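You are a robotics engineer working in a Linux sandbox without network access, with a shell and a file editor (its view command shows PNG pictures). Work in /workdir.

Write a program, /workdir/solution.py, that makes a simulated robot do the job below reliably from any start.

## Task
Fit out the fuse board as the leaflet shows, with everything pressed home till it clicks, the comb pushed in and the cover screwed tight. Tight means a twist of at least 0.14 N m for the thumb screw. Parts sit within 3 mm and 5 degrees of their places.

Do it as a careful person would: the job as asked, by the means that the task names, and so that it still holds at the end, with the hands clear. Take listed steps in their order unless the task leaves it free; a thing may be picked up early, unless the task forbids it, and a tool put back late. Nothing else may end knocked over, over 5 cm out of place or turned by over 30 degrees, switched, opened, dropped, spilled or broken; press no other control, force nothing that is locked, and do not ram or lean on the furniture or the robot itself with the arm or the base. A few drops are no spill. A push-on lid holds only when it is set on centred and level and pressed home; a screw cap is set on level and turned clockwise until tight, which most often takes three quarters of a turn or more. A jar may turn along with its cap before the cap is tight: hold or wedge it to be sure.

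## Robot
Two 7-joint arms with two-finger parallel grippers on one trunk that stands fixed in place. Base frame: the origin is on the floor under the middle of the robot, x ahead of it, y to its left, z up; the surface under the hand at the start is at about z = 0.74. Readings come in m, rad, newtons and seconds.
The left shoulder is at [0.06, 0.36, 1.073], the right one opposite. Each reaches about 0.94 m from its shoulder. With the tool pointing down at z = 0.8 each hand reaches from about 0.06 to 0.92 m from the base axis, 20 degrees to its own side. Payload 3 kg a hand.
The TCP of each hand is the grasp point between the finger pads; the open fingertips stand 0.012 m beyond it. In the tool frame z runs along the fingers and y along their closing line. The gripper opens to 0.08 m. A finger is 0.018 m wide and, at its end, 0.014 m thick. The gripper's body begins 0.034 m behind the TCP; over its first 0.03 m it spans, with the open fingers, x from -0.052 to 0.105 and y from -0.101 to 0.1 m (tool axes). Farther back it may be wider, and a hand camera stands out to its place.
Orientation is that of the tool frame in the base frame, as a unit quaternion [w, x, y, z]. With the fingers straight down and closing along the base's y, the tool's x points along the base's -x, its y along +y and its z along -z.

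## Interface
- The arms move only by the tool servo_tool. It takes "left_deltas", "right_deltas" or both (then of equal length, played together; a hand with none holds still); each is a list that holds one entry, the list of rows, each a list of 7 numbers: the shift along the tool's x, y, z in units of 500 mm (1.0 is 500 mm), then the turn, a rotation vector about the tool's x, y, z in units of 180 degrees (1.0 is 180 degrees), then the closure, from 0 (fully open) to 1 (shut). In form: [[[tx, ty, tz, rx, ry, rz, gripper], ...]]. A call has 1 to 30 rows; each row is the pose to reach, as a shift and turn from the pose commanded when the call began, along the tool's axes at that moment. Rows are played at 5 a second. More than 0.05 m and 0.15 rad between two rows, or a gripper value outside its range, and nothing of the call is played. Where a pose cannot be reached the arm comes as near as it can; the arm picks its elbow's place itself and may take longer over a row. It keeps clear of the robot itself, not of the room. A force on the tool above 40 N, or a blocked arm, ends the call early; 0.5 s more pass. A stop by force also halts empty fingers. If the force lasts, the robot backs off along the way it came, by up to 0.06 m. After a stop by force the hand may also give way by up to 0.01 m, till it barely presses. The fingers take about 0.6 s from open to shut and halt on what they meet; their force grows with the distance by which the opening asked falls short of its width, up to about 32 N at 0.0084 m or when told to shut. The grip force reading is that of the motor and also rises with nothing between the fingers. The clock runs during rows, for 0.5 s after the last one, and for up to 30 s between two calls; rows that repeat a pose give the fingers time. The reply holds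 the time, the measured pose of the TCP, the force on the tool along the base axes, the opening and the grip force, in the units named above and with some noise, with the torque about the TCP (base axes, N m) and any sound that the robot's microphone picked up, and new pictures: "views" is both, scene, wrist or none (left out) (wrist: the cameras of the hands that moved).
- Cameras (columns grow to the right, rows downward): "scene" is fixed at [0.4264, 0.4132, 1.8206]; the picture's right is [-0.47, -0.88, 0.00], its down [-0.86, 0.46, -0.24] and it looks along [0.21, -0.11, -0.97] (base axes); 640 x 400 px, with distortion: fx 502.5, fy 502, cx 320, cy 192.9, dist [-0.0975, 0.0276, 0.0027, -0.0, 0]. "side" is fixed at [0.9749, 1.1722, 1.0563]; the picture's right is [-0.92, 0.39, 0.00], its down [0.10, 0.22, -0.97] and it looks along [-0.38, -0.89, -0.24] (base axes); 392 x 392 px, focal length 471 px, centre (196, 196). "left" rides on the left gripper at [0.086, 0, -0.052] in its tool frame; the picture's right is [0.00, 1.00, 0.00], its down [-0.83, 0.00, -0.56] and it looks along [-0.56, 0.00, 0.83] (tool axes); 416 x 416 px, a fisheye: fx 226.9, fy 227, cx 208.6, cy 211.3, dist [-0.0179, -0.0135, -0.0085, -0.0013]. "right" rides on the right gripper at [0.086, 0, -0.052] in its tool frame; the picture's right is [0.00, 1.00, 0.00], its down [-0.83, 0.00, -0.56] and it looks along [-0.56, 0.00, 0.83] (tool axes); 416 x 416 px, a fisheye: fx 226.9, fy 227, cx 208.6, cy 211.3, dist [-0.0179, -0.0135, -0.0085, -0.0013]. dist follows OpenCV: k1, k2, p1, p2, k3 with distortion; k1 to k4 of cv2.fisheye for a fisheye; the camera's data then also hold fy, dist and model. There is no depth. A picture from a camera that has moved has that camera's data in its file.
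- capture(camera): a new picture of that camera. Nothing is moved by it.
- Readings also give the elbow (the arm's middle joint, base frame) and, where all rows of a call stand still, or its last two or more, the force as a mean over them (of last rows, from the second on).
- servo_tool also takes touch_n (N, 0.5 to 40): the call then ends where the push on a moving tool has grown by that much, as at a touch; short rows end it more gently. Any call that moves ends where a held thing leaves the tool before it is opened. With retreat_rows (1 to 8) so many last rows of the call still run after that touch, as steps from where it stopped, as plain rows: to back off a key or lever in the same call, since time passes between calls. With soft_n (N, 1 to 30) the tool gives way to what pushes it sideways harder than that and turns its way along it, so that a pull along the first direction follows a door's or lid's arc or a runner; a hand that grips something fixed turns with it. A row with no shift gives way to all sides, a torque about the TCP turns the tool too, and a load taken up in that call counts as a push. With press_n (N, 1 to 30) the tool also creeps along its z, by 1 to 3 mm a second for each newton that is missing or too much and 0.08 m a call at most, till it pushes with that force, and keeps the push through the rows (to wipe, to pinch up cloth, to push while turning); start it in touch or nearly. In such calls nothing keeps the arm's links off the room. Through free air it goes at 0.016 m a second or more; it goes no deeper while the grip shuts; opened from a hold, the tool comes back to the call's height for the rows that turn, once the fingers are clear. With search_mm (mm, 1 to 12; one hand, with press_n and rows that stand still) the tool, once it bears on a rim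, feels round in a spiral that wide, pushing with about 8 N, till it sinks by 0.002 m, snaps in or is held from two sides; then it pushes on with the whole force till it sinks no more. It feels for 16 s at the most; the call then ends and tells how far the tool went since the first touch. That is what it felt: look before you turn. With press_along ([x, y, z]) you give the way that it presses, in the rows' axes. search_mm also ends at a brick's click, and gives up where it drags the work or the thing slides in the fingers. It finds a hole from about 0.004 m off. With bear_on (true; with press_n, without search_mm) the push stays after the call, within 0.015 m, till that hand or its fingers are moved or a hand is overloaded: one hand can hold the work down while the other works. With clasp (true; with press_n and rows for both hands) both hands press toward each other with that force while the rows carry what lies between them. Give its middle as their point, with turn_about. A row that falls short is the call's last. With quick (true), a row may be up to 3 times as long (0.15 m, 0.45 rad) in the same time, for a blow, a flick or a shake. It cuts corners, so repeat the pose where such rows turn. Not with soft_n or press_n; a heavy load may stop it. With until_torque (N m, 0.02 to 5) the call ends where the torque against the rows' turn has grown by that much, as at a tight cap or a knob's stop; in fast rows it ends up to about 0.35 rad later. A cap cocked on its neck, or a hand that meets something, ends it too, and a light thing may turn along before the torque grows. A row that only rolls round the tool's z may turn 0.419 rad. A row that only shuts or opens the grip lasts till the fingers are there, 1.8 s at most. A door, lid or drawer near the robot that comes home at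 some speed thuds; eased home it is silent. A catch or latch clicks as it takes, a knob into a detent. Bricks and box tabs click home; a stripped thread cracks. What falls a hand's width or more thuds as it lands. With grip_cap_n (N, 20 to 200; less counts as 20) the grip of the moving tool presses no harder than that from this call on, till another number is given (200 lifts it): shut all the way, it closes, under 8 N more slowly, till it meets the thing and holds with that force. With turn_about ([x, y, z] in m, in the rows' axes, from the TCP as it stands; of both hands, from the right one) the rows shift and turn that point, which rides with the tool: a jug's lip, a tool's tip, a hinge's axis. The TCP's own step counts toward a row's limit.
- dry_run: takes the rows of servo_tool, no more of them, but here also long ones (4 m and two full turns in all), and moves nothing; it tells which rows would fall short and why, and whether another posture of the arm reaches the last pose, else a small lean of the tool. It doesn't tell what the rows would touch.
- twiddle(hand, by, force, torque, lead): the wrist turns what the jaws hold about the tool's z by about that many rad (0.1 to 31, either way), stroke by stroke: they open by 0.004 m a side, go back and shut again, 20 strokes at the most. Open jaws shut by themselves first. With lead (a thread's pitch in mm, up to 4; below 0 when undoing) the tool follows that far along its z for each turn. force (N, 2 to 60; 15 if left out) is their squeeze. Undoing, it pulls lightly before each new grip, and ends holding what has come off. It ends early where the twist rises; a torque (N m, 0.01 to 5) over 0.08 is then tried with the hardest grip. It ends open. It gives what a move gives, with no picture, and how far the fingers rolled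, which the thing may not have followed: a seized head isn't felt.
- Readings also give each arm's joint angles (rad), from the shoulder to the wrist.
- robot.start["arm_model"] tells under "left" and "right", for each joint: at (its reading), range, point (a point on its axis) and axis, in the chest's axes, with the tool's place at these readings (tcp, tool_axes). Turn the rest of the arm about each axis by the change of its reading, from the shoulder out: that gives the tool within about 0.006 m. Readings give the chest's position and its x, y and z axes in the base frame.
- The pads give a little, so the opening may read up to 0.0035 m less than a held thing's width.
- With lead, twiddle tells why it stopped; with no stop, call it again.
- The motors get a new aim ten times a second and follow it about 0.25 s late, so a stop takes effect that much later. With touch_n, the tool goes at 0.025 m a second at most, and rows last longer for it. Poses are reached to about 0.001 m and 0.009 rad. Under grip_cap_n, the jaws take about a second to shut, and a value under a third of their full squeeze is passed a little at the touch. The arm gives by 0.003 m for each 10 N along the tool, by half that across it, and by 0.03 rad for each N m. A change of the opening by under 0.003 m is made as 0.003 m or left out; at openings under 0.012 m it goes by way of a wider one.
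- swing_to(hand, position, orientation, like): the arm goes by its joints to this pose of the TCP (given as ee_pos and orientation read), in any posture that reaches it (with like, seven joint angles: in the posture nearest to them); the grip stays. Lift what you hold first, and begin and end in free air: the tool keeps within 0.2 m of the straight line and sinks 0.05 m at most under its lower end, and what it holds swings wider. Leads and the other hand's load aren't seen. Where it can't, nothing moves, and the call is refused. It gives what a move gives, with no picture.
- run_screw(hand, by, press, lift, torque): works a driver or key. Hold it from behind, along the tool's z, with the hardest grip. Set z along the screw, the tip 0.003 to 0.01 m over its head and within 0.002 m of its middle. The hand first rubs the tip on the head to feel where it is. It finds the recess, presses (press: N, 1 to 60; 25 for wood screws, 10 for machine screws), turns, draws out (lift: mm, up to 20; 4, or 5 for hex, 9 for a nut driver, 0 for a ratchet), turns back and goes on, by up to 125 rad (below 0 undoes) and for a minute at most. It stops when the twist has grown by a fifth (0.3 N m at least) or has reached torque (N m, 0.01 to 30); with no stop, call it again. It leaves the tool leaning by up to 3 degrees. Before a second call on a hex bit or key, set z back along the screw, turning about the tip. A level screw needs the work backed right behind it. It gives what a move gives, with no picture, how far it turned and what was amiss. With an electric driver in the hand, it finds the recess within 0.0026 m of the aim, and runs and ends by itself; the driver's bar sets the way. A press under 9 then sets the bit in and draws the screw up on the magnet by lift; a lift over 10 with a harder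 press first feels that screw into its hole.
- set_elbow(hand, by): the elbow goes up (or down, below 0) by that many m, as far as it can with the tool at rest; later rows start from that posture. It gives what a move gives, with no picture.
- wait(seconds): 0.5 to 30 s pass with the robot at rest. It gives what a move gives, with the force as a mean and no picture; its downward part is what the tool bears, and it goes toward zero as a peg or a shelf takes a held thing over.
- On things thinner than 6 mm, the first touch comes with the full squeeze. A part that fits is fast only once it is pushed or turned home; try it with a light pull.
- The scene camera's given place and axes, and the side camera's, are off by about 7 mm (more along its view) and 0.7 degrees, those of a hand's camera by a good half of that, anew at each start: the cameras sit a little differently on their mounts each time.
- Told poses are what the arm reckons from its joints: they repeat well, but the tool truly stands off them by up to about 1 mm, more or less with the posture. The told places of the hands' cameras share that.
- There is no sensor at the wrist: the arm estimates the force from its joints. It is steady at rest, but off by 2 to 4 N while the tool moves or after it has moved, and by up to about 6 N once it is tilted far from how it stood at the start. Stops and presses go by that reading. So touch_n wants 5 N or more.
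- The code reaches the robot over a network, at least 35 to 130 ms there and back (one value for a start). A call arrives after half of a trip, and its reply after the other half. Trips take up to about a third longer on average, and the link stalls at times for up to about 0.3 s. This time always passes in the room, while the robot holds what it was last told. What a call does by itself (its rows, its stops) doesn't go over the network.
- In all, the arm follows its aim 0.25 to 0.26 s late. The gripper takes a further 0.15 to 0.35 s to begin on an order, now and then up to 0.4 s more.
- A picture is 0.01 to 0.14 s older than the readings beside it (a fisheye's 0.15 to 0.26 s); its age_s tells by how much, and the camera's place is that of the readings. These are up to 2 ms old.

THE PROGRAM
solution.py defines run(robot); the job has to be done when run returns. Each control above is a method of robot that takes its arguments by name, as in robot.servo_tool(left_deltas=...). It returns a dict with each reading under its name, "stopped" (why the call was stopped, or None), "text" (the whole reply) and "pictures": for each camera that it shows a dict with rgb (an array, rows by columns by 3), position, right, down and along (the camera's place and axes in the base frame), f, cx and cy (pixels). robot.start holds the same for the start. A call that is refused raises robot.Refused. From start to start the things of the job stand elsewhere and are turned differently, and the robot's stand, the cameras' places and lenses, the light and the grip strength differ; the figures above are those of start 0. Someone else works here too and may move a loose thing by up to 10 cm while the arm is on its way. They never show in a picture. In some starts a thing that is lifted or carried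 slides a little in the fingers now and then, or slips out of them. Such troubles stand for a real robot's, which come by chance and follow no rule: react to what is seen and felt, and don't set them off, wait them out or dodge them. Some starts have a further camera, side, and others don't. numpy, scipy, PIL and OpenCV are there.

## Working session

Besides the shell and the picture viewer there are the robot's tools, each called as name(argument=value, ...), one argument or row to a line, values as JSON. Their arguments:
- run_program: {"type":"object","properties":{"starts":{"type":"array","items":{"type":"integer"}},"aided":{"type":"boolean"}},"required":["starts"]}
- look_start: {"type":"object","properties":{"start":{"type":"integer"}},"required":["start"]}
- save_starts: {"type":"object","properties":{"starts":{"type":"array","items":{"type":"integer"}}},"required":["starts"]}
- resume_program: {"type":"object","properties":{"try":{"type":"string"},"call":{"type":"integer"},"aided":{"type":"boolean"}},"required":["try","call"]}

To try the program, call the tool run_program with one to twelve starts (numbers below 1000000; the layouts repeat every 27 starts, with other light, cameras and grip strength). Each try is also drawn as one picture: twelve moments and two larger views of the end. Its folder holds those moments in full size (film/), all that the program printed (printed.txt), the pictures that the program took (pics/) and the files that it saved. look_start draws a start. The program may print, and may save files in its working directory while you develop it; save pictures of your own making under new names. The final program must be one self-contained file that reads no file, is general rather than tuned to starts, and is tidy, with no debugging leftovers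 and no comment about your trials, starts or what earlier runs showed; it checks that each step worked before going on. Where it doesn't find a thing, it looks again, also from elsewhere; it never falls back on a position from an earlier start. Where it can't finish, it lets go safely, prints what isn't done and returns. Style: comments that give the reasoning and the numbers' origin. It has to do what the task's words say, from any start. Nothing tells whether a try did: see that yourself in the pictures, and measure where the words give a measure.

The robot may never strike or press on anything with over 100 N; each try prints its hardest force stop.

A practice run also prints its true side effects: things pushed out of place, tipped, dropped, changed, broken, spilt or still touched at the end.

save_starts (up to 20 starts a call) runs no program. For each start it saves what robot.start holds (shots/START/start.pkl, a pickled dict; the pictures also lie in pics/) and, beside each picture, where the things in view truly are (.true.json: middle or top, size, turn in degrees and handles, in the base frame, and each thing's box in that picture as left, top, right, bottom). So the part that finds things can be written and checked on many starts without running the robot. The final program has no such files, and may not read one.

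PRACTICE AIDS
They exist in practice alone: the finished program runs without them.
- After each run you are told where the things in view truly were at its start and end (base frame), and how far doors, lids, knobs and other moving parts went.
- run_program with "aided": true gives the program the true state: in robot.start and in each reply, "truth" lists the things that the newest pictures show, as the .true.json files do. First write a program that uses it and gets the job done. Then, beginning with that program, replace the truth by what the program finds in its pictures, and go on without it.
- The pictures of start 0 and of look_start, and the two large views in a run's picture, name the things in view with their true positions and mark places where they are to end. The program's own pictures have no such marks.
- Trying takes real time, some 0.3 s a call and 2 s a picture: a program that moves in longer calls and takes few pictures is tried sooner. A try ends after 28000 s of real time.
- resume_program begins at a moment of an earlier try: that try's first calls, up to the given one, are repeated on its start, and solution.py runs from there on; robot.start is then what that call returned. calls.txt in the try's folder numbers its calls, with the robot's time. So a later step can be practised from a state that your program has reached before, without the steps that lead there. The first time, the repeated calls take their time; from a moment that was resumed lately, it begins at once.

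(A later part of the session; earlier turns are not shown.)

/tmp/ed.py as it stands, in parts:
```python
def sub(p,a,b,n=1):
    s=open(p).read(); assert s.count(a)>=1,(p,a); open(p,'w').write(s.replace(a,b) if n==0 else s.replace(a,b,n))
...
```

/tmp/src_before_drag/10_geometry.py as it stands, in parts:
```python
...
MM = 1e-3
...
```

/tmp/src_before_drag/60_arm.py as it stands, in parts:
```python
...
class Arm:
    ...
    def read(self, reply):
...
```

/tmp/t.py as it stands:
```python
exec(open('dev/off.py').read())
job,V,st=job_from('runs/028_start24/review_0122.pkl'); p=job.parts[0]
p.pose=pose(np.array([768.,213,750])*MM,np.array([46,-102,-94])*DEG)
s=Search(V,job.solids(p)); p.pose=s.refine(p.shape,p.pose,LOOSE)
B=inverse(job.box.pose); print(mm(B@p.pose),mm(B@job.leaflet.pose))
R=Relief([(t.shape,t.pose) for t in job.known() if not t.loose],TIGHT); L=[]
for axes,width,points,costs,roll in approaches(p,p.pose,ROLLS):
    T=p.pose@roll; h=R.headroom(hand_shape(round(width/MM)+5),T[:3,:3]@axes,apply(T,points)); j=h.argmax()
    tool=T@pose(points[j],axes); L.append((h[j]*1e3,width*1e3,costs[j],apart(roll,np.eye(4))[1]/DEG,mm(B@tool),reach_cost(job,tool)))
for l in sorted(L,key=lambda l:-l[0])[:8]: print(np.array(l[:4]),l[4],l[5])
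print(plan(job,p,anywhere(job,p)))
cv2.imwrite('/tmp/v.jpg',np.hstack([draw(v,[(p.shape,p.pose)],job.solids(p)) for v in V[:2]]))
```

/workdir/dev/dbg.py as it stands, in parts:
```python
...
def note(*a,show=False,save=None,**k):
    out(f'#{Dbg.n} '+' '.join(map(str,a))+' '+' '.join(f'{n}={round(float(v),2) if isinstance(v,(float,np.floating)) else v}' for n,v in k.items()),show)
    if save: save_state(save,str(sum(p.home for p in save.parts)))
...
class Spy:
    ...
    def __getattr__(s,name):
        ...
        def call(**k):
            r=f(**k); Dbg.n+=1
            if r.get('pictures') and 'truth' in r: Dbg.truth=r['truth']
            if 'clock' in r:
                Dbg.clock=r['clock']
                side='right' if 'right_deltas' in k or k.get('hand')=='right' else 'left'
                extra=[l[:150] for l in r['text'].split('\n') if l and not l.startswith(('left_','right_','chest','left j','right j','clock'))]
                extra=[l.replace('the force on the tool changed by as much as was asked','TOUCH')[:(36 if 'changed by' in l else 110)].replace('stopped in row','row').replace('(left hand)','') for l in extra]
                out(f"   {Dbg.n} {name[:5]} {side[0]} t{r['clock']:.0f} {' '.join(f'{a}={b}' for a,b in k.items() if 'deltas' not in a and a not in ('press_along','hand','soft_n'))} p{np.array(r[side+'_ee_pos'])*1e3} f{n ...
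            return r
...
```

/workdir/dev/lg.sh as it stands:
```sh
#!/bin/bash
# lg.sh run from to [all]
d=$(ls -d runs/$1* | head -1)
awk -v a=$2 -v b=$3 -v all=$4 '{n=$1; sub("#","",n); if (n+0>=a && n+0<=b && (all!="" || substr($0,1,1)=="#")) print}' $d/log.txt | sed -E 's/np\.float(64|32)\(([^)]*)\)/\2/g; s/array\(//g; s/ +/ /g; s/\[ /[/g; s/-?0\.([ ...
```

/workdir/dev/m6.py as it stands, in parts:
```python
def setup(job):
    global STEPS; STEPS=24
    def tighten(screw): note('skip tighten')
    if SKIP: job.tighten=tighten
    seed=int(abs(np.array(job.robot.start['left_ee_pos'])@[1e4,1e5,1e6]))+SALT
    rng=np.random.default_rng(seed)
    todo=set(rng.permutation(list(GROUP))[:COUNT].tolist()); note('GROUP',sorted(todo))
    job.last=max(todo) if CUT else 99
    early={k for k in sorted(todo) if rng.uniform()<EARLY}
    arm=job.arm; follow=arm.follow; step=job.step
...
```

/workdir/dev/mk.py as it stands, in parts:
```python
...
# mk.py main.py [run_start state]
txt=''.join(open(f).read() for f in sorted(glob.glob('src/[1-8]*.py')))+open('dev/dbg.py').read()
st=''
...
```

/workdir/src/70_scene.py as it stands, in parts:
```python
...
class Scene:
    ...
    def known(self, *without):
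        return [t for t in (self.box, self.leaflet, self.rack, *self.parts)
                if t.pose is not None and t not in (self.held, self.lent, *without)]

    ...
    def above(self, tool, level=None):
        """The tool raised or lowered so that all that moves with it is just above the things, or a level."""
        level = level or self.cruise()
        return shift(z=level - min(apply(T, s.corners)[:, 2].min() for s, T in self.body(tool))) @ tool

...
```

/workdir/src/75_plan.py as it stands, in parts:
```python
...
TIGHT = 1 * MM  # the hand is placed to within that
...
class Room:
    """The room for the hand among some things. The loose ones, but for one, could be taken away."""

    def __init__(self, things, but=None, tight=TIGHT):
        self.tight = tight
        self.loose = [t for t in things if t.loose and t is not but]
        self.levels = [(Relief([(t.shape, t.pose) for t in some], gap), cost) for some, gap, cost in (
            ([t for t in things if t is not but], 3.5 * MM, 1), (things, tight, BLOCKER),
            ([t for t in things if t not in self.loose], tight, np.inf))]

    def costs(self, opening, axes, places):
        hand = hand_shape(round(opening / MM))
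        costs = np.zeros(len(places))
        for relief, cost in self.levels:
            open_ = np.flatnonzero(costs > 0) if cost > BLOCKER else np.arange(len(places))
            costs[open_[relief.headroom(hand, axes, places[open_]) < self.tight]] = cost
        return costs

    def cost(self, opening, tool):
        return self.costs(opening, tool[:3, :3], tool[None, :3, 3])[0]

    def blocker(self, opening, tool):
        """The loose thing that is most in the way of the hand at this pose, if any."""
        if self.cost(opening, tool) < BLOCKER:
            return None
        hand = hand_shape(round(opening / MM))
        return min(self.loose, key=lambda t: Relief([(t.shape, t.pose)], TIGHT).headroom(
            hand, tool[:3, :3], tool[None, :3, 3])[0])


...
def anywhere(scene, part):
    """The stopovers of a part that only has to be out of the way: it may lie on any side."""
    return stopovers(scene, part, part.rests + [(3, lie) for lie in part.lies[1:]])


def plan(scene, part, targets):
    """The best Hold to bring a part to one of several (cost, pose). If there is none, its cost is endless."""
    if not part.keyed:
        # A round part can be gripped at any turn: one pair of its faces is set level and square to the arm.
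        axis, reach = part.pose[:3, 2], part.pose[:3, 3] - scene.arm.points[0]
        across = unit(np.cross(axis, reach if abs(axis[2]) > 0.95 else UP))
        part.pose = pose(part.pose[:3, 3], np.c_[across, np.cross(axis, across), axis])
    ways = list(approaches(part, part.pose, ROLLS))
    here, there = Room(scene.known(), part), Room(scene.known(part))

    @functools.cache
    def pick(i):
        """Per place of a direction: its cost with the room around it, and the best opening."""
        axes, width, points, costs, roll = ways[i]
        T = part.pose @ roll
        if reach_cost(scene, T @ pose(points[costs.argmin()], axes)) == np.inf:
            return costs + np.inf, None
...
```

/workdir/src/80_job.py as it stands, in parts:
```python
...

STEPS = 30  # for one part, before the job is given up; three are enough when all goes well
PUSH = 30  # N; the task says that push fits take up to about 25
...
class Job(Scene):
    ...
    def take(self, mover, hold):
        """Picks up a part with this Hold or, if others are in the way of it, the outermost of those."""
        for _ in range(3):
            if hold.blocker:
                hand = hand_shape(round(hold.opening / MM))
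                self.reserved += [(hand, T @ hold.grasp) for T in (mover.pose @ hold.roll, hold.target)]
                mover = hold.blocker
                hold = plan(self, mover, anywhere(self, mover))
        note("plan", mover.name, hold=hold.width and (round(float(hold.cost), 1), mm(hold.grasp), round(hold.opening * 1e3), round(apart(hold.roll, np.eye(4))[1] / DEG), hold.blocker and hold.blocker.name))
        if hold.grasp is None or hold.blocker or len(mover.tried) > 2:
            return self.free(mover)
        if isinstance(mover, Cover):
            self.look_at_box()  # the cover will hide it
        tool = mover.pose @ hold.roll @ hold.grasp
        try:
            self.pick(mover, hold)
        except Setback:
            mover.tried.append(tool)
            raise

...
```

View /tmp/v.jpg

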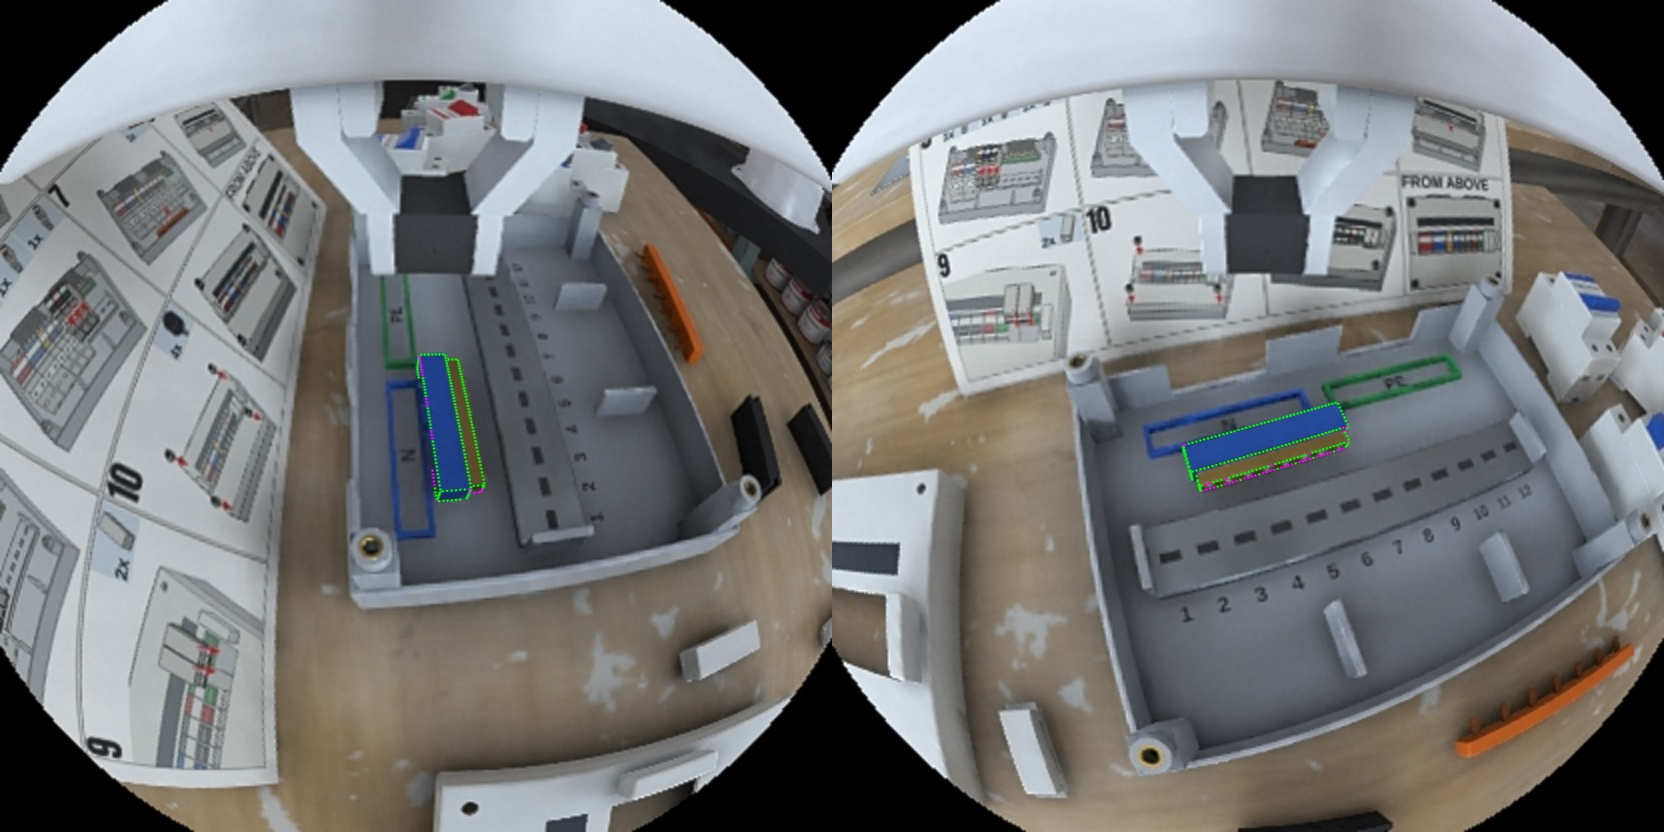

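```bash
cd /workdir; export OMP_NUM_THREADS=1 OPENBLAS_NUM_THREADS=1; python - <<'E'
exec(open('/tmp/ed.py').read())
P='src/75_plan.py'
sub(P,'''    """The room for the hand among some things. The loose ones, but for one, could be taken away."""

    def __init__(self, things, but=None, tight=TIGHT):
        self.tight = tight
''','''    """The room for the hand among some things. The loose ones, but for one, could be taken away.

    The hand has to stay `tight` from them, less the depth by which it may graze them from above.
    """

    def __init__(self, things, but=None, tight=TIGHT, graze=0):
        self.least = tight - graze
''')
sub(P,'< self.tight]] = cost','< self.least]] = cost')
sub(P,'def plan(scene, part, targets):','def plan(scene, part, targets, graze=0):')
sub(P,'here, there = Room(scene.known(), part), Room(scene.known(part))','here, there = Room(scene.known(), part, graze=graze), Room(scene.known(part), graze=graze)')
J='src/80_job.py'
sub(J,'''        note("plan", mover.name''','''        if hold.grasp is None:
            # The hand goes down by touch, so at a pinch the fingertips may come to rest on something.
            hold = plan(self, mover, anywhere(self, mover), graze=2.5 * MM)
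        note("plan", mover.name''')
sub(J,'STEPS = 30 ','STEPS = 60 ')
sub('dev/dbg.py',"'right j','clock'))]","'right j','clock','stops so far'))]")
sub('dev/m6.py','STEPS=24','STEPS=40')
E
sed -i 's/print(plan(job,p,anywhere(job,p)))/h=plan(job,p,anywhere(job,p),0.0025); print(h.cost,mm(h.grasp),h.opening,h.blocker)/' /tmp/t.py; python /tmp/t.py | tail -n 1; sed -i 's/^GROUP=.*/GROUP=range(12,20); COUNT=6; CUT=True; SALT=0/' dev/m6.py; python dev/mk.py dev/m6.py
```

```text
10.381600600887632 [ 0.  10.5 11.2 90.   0.1  0.1] 0.0365 None
```

run_program(
  starts=[25,2,11,13,16,17],
)

```text
start 25: the program ran to its end; ended at 1139 s after 541 calls; force stops 0; side effects: none; picture: runs/029_start25/film.png
truly, at the start (base frame, m): fuse board box middle [0.723, 0.247, 0.771], turned -135.0 degrees; comb busbar middle [0.56, 0.298, 0.748], turned -143.0 degrees; cable entry plate middle [0.62, 0.425, 0.753], turned -114.0 degrees; cable entry plate middle [0.646, 0.381, 0.753], turned -125.0 degrees; fuse board cover middle [0.924, 0.468, 0.763], turned -125.0 degrees; red main switch middle [0.627, -0.039, 0.778], turned -144.0 degrees; blue residual current switch middle [0.593, 0.108, 0.778], turned -155.0 degrees; yellow twenty-five amp breaker middle [0.4, 0.084, 0.778], turned -133.0 degrees; blue twenty amp breaker middle [0.504, 0.208, 0.778], turned -154.0 degrees; grey sixteen amp breaker middle [0.348, 0.01, 0.778], turned -148.0 degrees; grey sixteen amp breaker middle [0.514, 0.094, 0.778], turned -138.0 degrees; red ten amp breaker middle [0.477, 0.077, 0.778], turned -131.0 degrees; green six amp breaker middle [0.456, -0.018, 0.778], turned -124.0 degrees; blue neutral bar middle [0.493, 0.313, 0.752], turned -145.0 degrees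; green earth bar middle [0.312, 0.158, 0.752], turned -120.0 degrees; blanking plug middle [0.661, 0.523, 0.748], turned -135.0 degrees
truly, at the end (base frame, m): fuse board box middle [0.606, 0.085, 0.771], turned -151.0 degrees; comb busbar middle [0.574, 0.129, 0.774], turned 16.0 degrees; cable entry plate middle [0.696, 0.028, 0.761], turned -151.0 degrees; cable entry plate middle [0.608, -0.021, 0.761], turned -151.0 degrees; fuse board cover middle [0.598, 0.301, 0.785], turned 134.0 degrees; red main switch middle [0.684, 0.128, 0.785], turned -151.0 degrees; blue residual current switch middle [0.653, 0.111, 0.785], turned -151.0 degrees; yellow twenty-five amp breaker middle [0.629, 0.098, 0.784], turned -151.0 degrees; blue twenty amp breaker middle [0.614, 0.089, 0.785], turned -151.0 degrees; grey sixteen amp breaker middle [0.606, 0.068, 0.787], turned -152.0 degrees; grey sixteen amp breaker middle [0.583, 0.072, 0.786], turned -151.0 degrees; red ten amp breaker middle [0.567, 0.064, 0.786], turned -152.0 degrees; green six amp breaker middle [0.552, 0.055, 0.786], turned -152.0 degrees; blue neutral bar middle [0.684, 0.053, 0.756], turned 29.0 degrees; green earth bar middle [0.593, 0.002, 0.756], turned -151.0 degrees; blanking plug middle [0.661, 0.523, 0.748], turned -135.0 degrees
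#541 !! END ['cover'] real 1123 setbacks 16

start 2: the program ran to its end; ended at 1140 s after 466 calls; force stops 0; side effects: none; picture: runs/029_start2/film.png
truly, at the start (base frame, m): fuse board box middle [0.702, 0.245, 0.771], turned -147.0 degrees; comb busbar middle [0.552, 0.341, 0.748], turned -115.0 degrees; cable entry plate middle [0.599, 0.477, 0.753], turned -134.0 degrees; cable entry plate middle [0.661, 0.425, 0.753], turned -134.0 degrees; fuse board cover middle [0.927, 0.495, 0.763], turned -134.0 degrees; red main switch middle [0.567, -0.027, 0.778], turned -141.0 degrees; blue residual current switch middle [0.611, 0.059, 0.778], turned -159.0 degrees; yellow twenty-five amp breaker middle [0.399, 0.071, 0.778], turned -136.0 degrees; blue twenty amp breaker middle [0.51, 0.177, 0.778], turned -145.0 degrees; grey sixteen amp breaker middle [0.361, 0.016, 0.778], turned -136.0 degrees; grey sixteen amp breaker middle [0.486, 0.123, 0.778], turned -129.0 degrees; red ten amp breaker middle [0.435, 0.09, 0.778], turned -140.0 degrees; green six amp breaker middle [0.46, -0.074, 0.778], turned -160.0 degrees; blue neutral bar middle [0.427, 0.248, 0.752], turned -143.0 degrees; green earth bar middle [0.309, 0.172, 0.752], turned -142.0 degrees; blanking plug middle [0.659, 0.499, 0.748], turned -135.0 degrees
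truly, at the end (base frame, m): fuse board box middle [0.703, 0.249, 0.771], turned -148.0 degrees; comb busbar middle [0.681, 0.294, 0.776], turned -148.0 degrees; cable entry plate middle [0.711, 0.144, 0.761], turned 32.0 degrees; cable entry plate middle [0.796, 0.197, 0.761], turned -148.0 degrees; fuse board cover middle [0.927, 0.495, 0.763], turned -134.0 degrees; red main switch middle [0.779, 0.297, 0.785], turned -147.0 degrees; blue residual current switch middle [0.749, 0.278, 0.785], turned -147.0 degrees; yellow twenty-five amp breaker middle [0.726, 0.264, 0.785], turned -147.0 degrees; blue twenty amp breaker middle [0.711, 0.254, 0.785], turned -147.0 degrees; grey sixteen amp breaker middle [0.696, 0.245, 0.785], turned -147.0 degrees; grey sixteen amp breaker middle [0.681, 0.235, 0.785], turned -147.0 degrees; red ten amp breaker middle [0.666, 0.226, 0.785], turned -148.0 degrees; green six amp breaker middle [0.651, 0.216, 0.785], turned -148.0 degrees; blue neutral bar middle [0.783, 0.222, 0.756], turned -147.0 degrees; green earth bar middle [0.695, 0.166, 0.756], turned -148.0 degrees; blanking plug middle [0.659, 0.499, 0.748], turned -135.0 degrees
#466 !! END ['comb'] real 1050 setbacks 1

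start 11: the program ran to its end; ended at 1522 s after 629 calls; force stops 0; side effects: none; picture: runs/029_start11/film.png
truly, at the start (base frame, m): fuse board box middle [0.702, 0.266, 0.771], turned -133.0 degrees; comb busbar middle [0.521, 0.312, 0.748], turned -127.0 degrees; cable entry plate middle [0.526, 0.415, 0.753], turned -136.0 degrees; cable entry plate middle [0.621, 0.41, 0.753], turned -135.0 degrees; fuse board cover middle [0.933, 0.451, 0.763], turned -129.0 degrees; red main switch middle [0.562, -0.015, 0.778], turned -171.0 degrees; blue residual current switch middle [0.598, 0.102, 0.778], turned -131.0 degrees; yellow twenty-five amp breaker middle [0.427, 0.072, 0.778], turned -130.0 degrees; blue twenty amp breaker middle [0.506, 0.185, 0.778], turned -139.0 degrees; grey sixteen amp breaker middle [0.349, 0.034, 0.778], turned -146.0 degrees; grey sixteen amp breaker middle [0.483, 0.141, 0.778], turned -130.0 degrees; red ten amp breaker middle [0.439, 0.124, 0.778], turned -131.0 degrees; green six amp breaker middle [0.437, -0.024, 0.778], turned -104.0 degrees; blue neutral bar middle [0.426, 0.301, 0.752], turned -148.0 degrees; green earth bar middle [0.423, 0.209, 0.752], turned -138.0 degrees; blanking plug middle [0.689, 0.478, 0.748], turned -129.0 degrees
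truly, at the end (base frame, m): fuse board box middle [0.696, 0.274, 0.771], turned -134.0 degrees; comb busbar middle [0.662, 0.296, 0.774], turned -134.0 degrees; cable entry plate middle [0.799, 0.245, 0.761], turned 46.0 degrees; cable entry plate middle [0.729, 0.173, 0.761], turned -134.0 degrees; fuse board cover middle [0.696, 0.274, 0.797], turned -134.0 degrees; red main switch middle [0.758, 0.338, 0.785], turned -134.0 degrees; blue residual current switch middle [0.734, 0.312, 0.785], turned -134.0 degrees; yellow twenty-five amp breaker middle [0.715, 0.293, 0.785], turned -133.0 degrees; blue twenty amp breaker middle [0.703, 0.281, 0.785], turned -134.0 degrees; grey sixteen amp breaker middle [0.69, 0.268, 0.785], turned -134.0 degrees; grey sixteen amp breaker middle [0.678, 0.255, 0.785], turned -134.0 degrees; red ten amp breaker middle [0.665, 0.242, 0.785], turned -134.0 degrees; green six amp breaker middle [0.653, 0.229, 0.785], turned -134.0 degrees; blue neutral bar middle [0.78, 0.266, 0.756], turned 46.0 degrees; green earth bar middle [0.708, 0.191, 0.756], turned -134.0 degrees; blanking plug middle [0.64, 0.217, 0.808], turned 46.0 degrees
#629 !! END ['blanking plug 12'] real 1458 setbacks 22

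start 13: the program ran to its end; ended at 1840 s after 885 calls; force stops 0; side effects: fb screw0 is still touched; picture: runs/029_start13/film.png
truly, at the start (base frame, m): fuse board box middle [0.674, 0.249, 0.771], turned -133.0 degrees; comb busbar middle [0.509, 0.298, 0.748], turned -143.0 degrees; cable entry plate middle [0.617, 0.485, 0.753], turned -143.0 degrees; cable entry plate middle [0.574, 0.414, 0.753], turned -122.0 degrees; fuse board cover middle [0.894, 0.445, 0.763], turned -132.0 degrees; red main switch middle [0.516, 0.032, 0.778], turned -145.0 degrees; blue residual current switch middle [0.592, 0.086, 0.778], turned -145.0 degrees; yellow twenty-five amp breaker middle [0.403, 0.097, 0.778], turned -136.0 degrees; blue twenty amp breaker middle [0.529, 0.164, 0.778], turned -130.0 degrees; grey sixteen amp breaker middle [0.426, -0.054, 0.778], turned -139.0 degrees; grey sixteen amp breaker middle [0.487, 0.152, 0.778], turned -133.0 degrees; red ten amp breaker middle [0.441, 0.13, 0.778], turned -146.0 degrees; green six amp breaker middle [0.471, -0.039, 0.778], turned -138.0 degrees; blue neutral bar middle [0.426, 0.284, 0.752], turned -126.0 degrees; green earth bar middle [0.362, 0.195, 0.752], turned -127.0 degrees; blanking plug middle [0.696, 0.477, 0.748], turned -115.0 degrees
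truly, at the end (base frame, m): fuse board box middle [0.668, 0.257, 0.771], turned -133.0 degrees; comb busbar middle [0.633, 0.278, 0.774], turned -133.0 degrees; cable entry plate middle [0.771, 0.229, 0.761], turned -133.0 degrees; cable entry plate middle [0.702, 0.156, 0.761], turned -133.0 degrees; fuse board cover middle [0.668, 0.257, 0.797], turned -133.0 degrees; red main switch middle [0.73, 0.321, 0.785], turned -133.0 degrees; blue residual current switch middle [0.705, 0.296, 0.785], turned -133.0 degrees; yellow twenty-five amp breaker middle [0.687, 0.276, 0.785], turned -133.0 degrees; blue twenty amp breaker middle [0.674, 0.263, 0.785], turned -133.0 degrees; grey sixteen amp breaker middle [0.65, 0.237, 0.785], turned -133.0 degrees; grey sixteen amp breaker middle [0.662, 0.25, 0.785], turned -134.0 degrees; red ten amp breaker middle [0.638, 0.224, 0.785], turned -134.0 degrees; green six amp breaker middle [0.626, 0.211, 0.785], turned -134.0 degrees; blue neutral bar middle [0.752, 0.249, 0.756], turned 46.0 degrees; green earth bar middle [0.681, 0.174, 0.756], turned -134.0 degrees; blanking plug middle [0.601, 0.186, 0.808], turned 46.0 degrees
#867 !! END ['thumb screw 2'] real 1663 setbacks 49

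start 16: the program ran to its end; ended at 1699 s after 829 calls; force stops 0; side effects: none; picture: runs/029_start16/film.png
truly, at the start (base frame, m): fuse board box middle [0.69, 0.265, 0.771], turned -135.0 degrees; comb busbar middle [0.515, 0.335, 0.748], turned -143.0 degrees; cable entry plate middle [0.613, 0.467, 0.753], turned -143.0 degrees; cable entry plate middle [0.645, 0.401, 0.753], turned -120.0 degrees; fuse board cover middle [0.931, 0.484, 0.763], turned -131.0 degrees; red main switch middle [0.552, -0.007, 0.778], turned -144.0 degrees; blue residual current switch middle [0.585, 0.102, 0.778], turned -137.0 degrees; yellow twenty-five amp breaker middle [0.429, 0.066, 0.778], turned -142.0 degrees; blue twenty amp breaker middle [0.503, 0.209, 0.778], turned -145.0 degrees; grey sixteen amp breaker middle [0.368, -0.016, 0.778], turned -121.0 degrees; grey sixteen amp breaker middle [0.476, 0.167, 0.778], turned -137.0 degrees; red ten amp breaker middle [0.489, 0.074, 0.778], turned -131.0 degrees; green six amp breaker middle [0.474, -0.083, 0.778], turned -129.0 degrees; blue neutral bar middle [0.379, 0.24, 0.752], turned -141.0 degrees; green earth bar middle [0.298, 0.176, 0.752], turned -145.0 degrees; blanking plug middle [0.694, 0.475, 0.748], turned -145.0 degrees
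truly, at the end (base frame, m): fuse board box middle [0.693, 0.273, 0.771], turned -136.0 degrees; comb busbar middle [0.66, 0.296, 0.774], turned 44.0 degrees; cable entry plate middle [0.795, 0.241, 0.761], turned -135.0 degrees; cable entry plate middle [0.723, 0.171, 0.761], turned -136.0 degrees; fuse board cover middle [0.693, 0.273, 0.797], turned -136.0 degrees; red main switch middle [0.757, 0.335, 0.785], turned -135.0 degrees; blue residual current switch middle [0.732, 0.31, 0.785], turned -135.0 degrees; yellow twenty-five amp breaker middle [0.712, 0.291, 0.785], turned -135.0 degrees; blue twenty amp breaker middle [0.7, 0.279, 0.785], turned -135.0 degrees; grey sixteen amp breaker middle [0.674, 0.254, 0.785], turned -135.0 degrees; grey sixteen amp breaker middle [0.687, 0.266, 0.785], turned -135.0 degrees; red ten amp breaker middle [0.662, 0.241, 0.785], turned -135.0 degrees; green six amp breaker middle [0.649, 0.229, 0.785], turned -136.0 degrees; blue neutral bar middle [0.777, 0.262, 0.756], turned -136.0 degrees; green earth bar middle [0.703, 0.189, 0.756], turned -136.0 degrees; blanking plug middle [0.636, 0.217, 0.808], turned -136.0 degrees
#829 !! END ['thumb screw 4'] real 1557 setbacks 9

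start 17: the program ran to its end; ended at 1714 s after 731 calls; force stops 1, the hardest at 58 N; side effects: none; picture: runs/029_start17/film.png
truly, at the start (base frame, m): fuse board box middle [0.707, 0.241, 0.771], turned -124.0 degrees; comb busbar middle [0.534, 0.318, 0.748], turned -139.0 degrees; cable entry plate middle [0.537, 0.393, 0.753], turned -109.0 degrees; cable entry plate middle [0.631, 0.402, 0.753], turned -117.0 degrees; fuse board cover middle [0.95, 0.461, 0.763], turned -137.0 degrees; red main switch middle [0.592, -0.037, 0.778], turned -151.0 degrees; blue residual current switch middle [0.587, 0.075, 0.778], turned -144.0 degrees; yellow twenty-five amp breaker middle [0.41, 0.079, 0.778], turned -153.0 degrees; blue twenty amp breaker middle [0.508, 0.183, 0.778], turned -136.0 degrees; grey sixteen amp breaker middle [0.379, 0.018, 0.778], turned -160.0 degrees; grey sixteen amp breaker middle [0.486, 0.137, 0.778], turned -141.0 degrees; red ten amp breaker middle [0.466, 0.1, 0.778], turned -131.0 degrees; green six amp breaker middle [0.506, -0.061, 0.778], turned -154.0 degrees; blue neutral bar middle [0.469, 0.334, 0.752], turned -143.0 degrees; green earth bar middle [0.292, 0.12, 0.752], turned -103.0 degrees; blanking plug middle [0.69, 0.48, 0.748], turned -124.0 degrees
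truly, at the end (base frame, m): fuse board box middle [0.634, 0.316, 0.771], turned -124.0 degrees; comb busbar middle [0.596, 0.333, 0.774], turned -125.0 degrees; cable entry plate middle [0.74, 0.304, 0.761], turned -124.0 degrees; cable entry plate middle [0.684, 0.221, 0.761], turned -124.0 degrees; fuse board cover middle [0.635, 0.315, 0.797], turned -124.0 degrees; red main switch middle [0.685, 0.389, 0.785], turned -124.0 degrees; blue residual current switch middle [0.665, 0.36, 0.785], turned -124.0 degrees; yellow twenty-five amp breaker middle [0.65, 0.338, 0.784], turned -124.0 degrees; blue twenty amp breaker middle [0.639, 0.323, 0.785], turned -124.0 degrees; grey sixteen amp breaker middle [0.619, 0.294, 0.785], turned -124.0 degrees; grey sixteen amp breaker middle [0.629, 0.308, 0.785], turned -124.0 degrees; red ten amp breaker middle [0.609, 0.279, 0.785], turned -124.0 degrees; green six amp breaker middle [0.599, 0.264, 0.785], turned -124.0 degrees; blue neutral bar middle [0.718, 0.321, 0.756], turned 56.0 degrees; green earth bar middle [0.66, 0.236, 0.756], turned 56.0 degrees; blanking plug middle [0.604, 0.367, 0.813], turned 134.0 degrees
#731 !! END ['blanking plug 12'] real 1654 setbacks 20
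```

```bash
cd /workdir; wc -l src/*.py; ls runs | tail -30; cat dev/ev.sh; cat dev/m6.py
```

```text
    67 src/10_geometry.py
   215 src/20_shapes.py
   116 src/30_parts.py
   218 src/40_camera.py
   317 src/50_search.py
   169 src/60_arm.py
   221 src/65_kit.py
   327 src/70_scene.py
   303 src/75_plan.py
   538 src/80_job.py
  2491 total
024_start14
024_start15
024_start18
024_start20
024_start21
024_start22
024_start23
024_start6
024_start7
024_start9
025_start0
026_start0
027_start12
027_start21
027_start23
027_start6
027_start7
027_start9
028_start1
028_start24
028_start25
028_start26
028_start4
028_start8
029_start11
029_start13
029_start16
029_start17
029_start2
029_start25
#!/bin/bash
# ev.sh run from to : events only
W=400 dev/lg.sh $1 $2 $3 | grep -v -E "measure|review |STATE|found [a-z]+ |^#[0-9]+ hold |HOME|gripped|pressed clicked=True|lowered proud=-?[01]\." | python3 -c "
import sys,re
for l in sys.stdin:
    l=l.strip()
    if ' seek ' in l:
        f=re.findall(r'\((-?[\d.]+), \[([^\]]*)\]',l); b=max(f,key=lambda x:float(x[0])) if f else ('','')
        l=l.split('found=')[0]+' '.join(x[0] for x in f)+' ['+b[1]+']'
    l=re.sub(r'(\d)\.\d\b(?=[ ,\]])',r'\1',l) if 'seek' not in l else re.sub(r'(\d\d)\.\d\b',r'\1',l)
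    l=re.sub(r'(\d)\. ',r'\1 ',l).replace(' ,',',').replace(', ',' ').replace('blanking ','').replace('breaker','brk').replace('hold=','').replace(' None)',')')
    print(l[:${W:-120}])
"
def setup(job):
    global STEPS; STEPS=40
    def tighten(screw): note('skip tighten')
    if SKIP: job.tighten=tighten
    seed=int(abs(np.array(job.robot.start['left_ee_pos'])@[1e4,1e5,1e6]))+SALT
    rng=np.random.default_rng(seed)
    todo=set(rng.permutation(list(GROUP))[:COUNT].tolist()); note('GROUP',sorted(todo))
    job.last=max(todo) if CUT else 99
    early={k for k in sorted(todo) if rng.uniform()<EARLY}
    arm=job.arm; follow=arm.follow; step=job.step
    def stepping(part):
        if job.parts.index(part)>job.last: raise KeyboardInterrupt
        step(part)
    job.step=stepping
    def dropping(poses,*a,**k):
        part=job.held
        if part and job.parts.index(part) in todo and len(poses)>3:
            lifting=poses[-1][2,3]-arm.pose[2,3]>0.05 and np.linalg.norm((poses[-1]-arm.pose)[:2,3])<0.16 and apart(poses[-1],arm.pose)[1]<0.01
            if lifting and job.parts.index(part) not in early: return follow(poses,*a,**k)
            todo.discard(job.parts.index(part))
            share=rng.uniform(0.5,1.1) if lifting else rng.uniform(0.15,1.3)
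            way=list(poses[:int(len(poses)*min(share,1))]) or [arm.pose]
            servo=job.robot.servo_tool
            def opening(left_deltas):
                rows=left_deltas[0]
                if len(rows)<20 or rows[-1]==rows[-2]:
                    rows=rows+[list(rows[-1])]
                    for row in rows[-3:]: row[6]=max(0,1-(arm.opening+0.012)/0.08)
                return servo(left_deltas=[rows])
            job.robot.servo_tool=opening
            try: follow(way)
            finally: del job.robot.servo_tool
            note('DROP',part.name,'lift' if lifting else 'carry',box=mm(inverse(job.box.pose)@arm.pose@job.in_hand)[:3].round())
            arm.grip(0); raise Setback('dropped')
        return follow(poses,*a,**k)
    arm.follow=dropping
SKIP=True; EARLY=0.3
GROUP=range(12,20); COUNT=6; CUT=True; SALT=0
```

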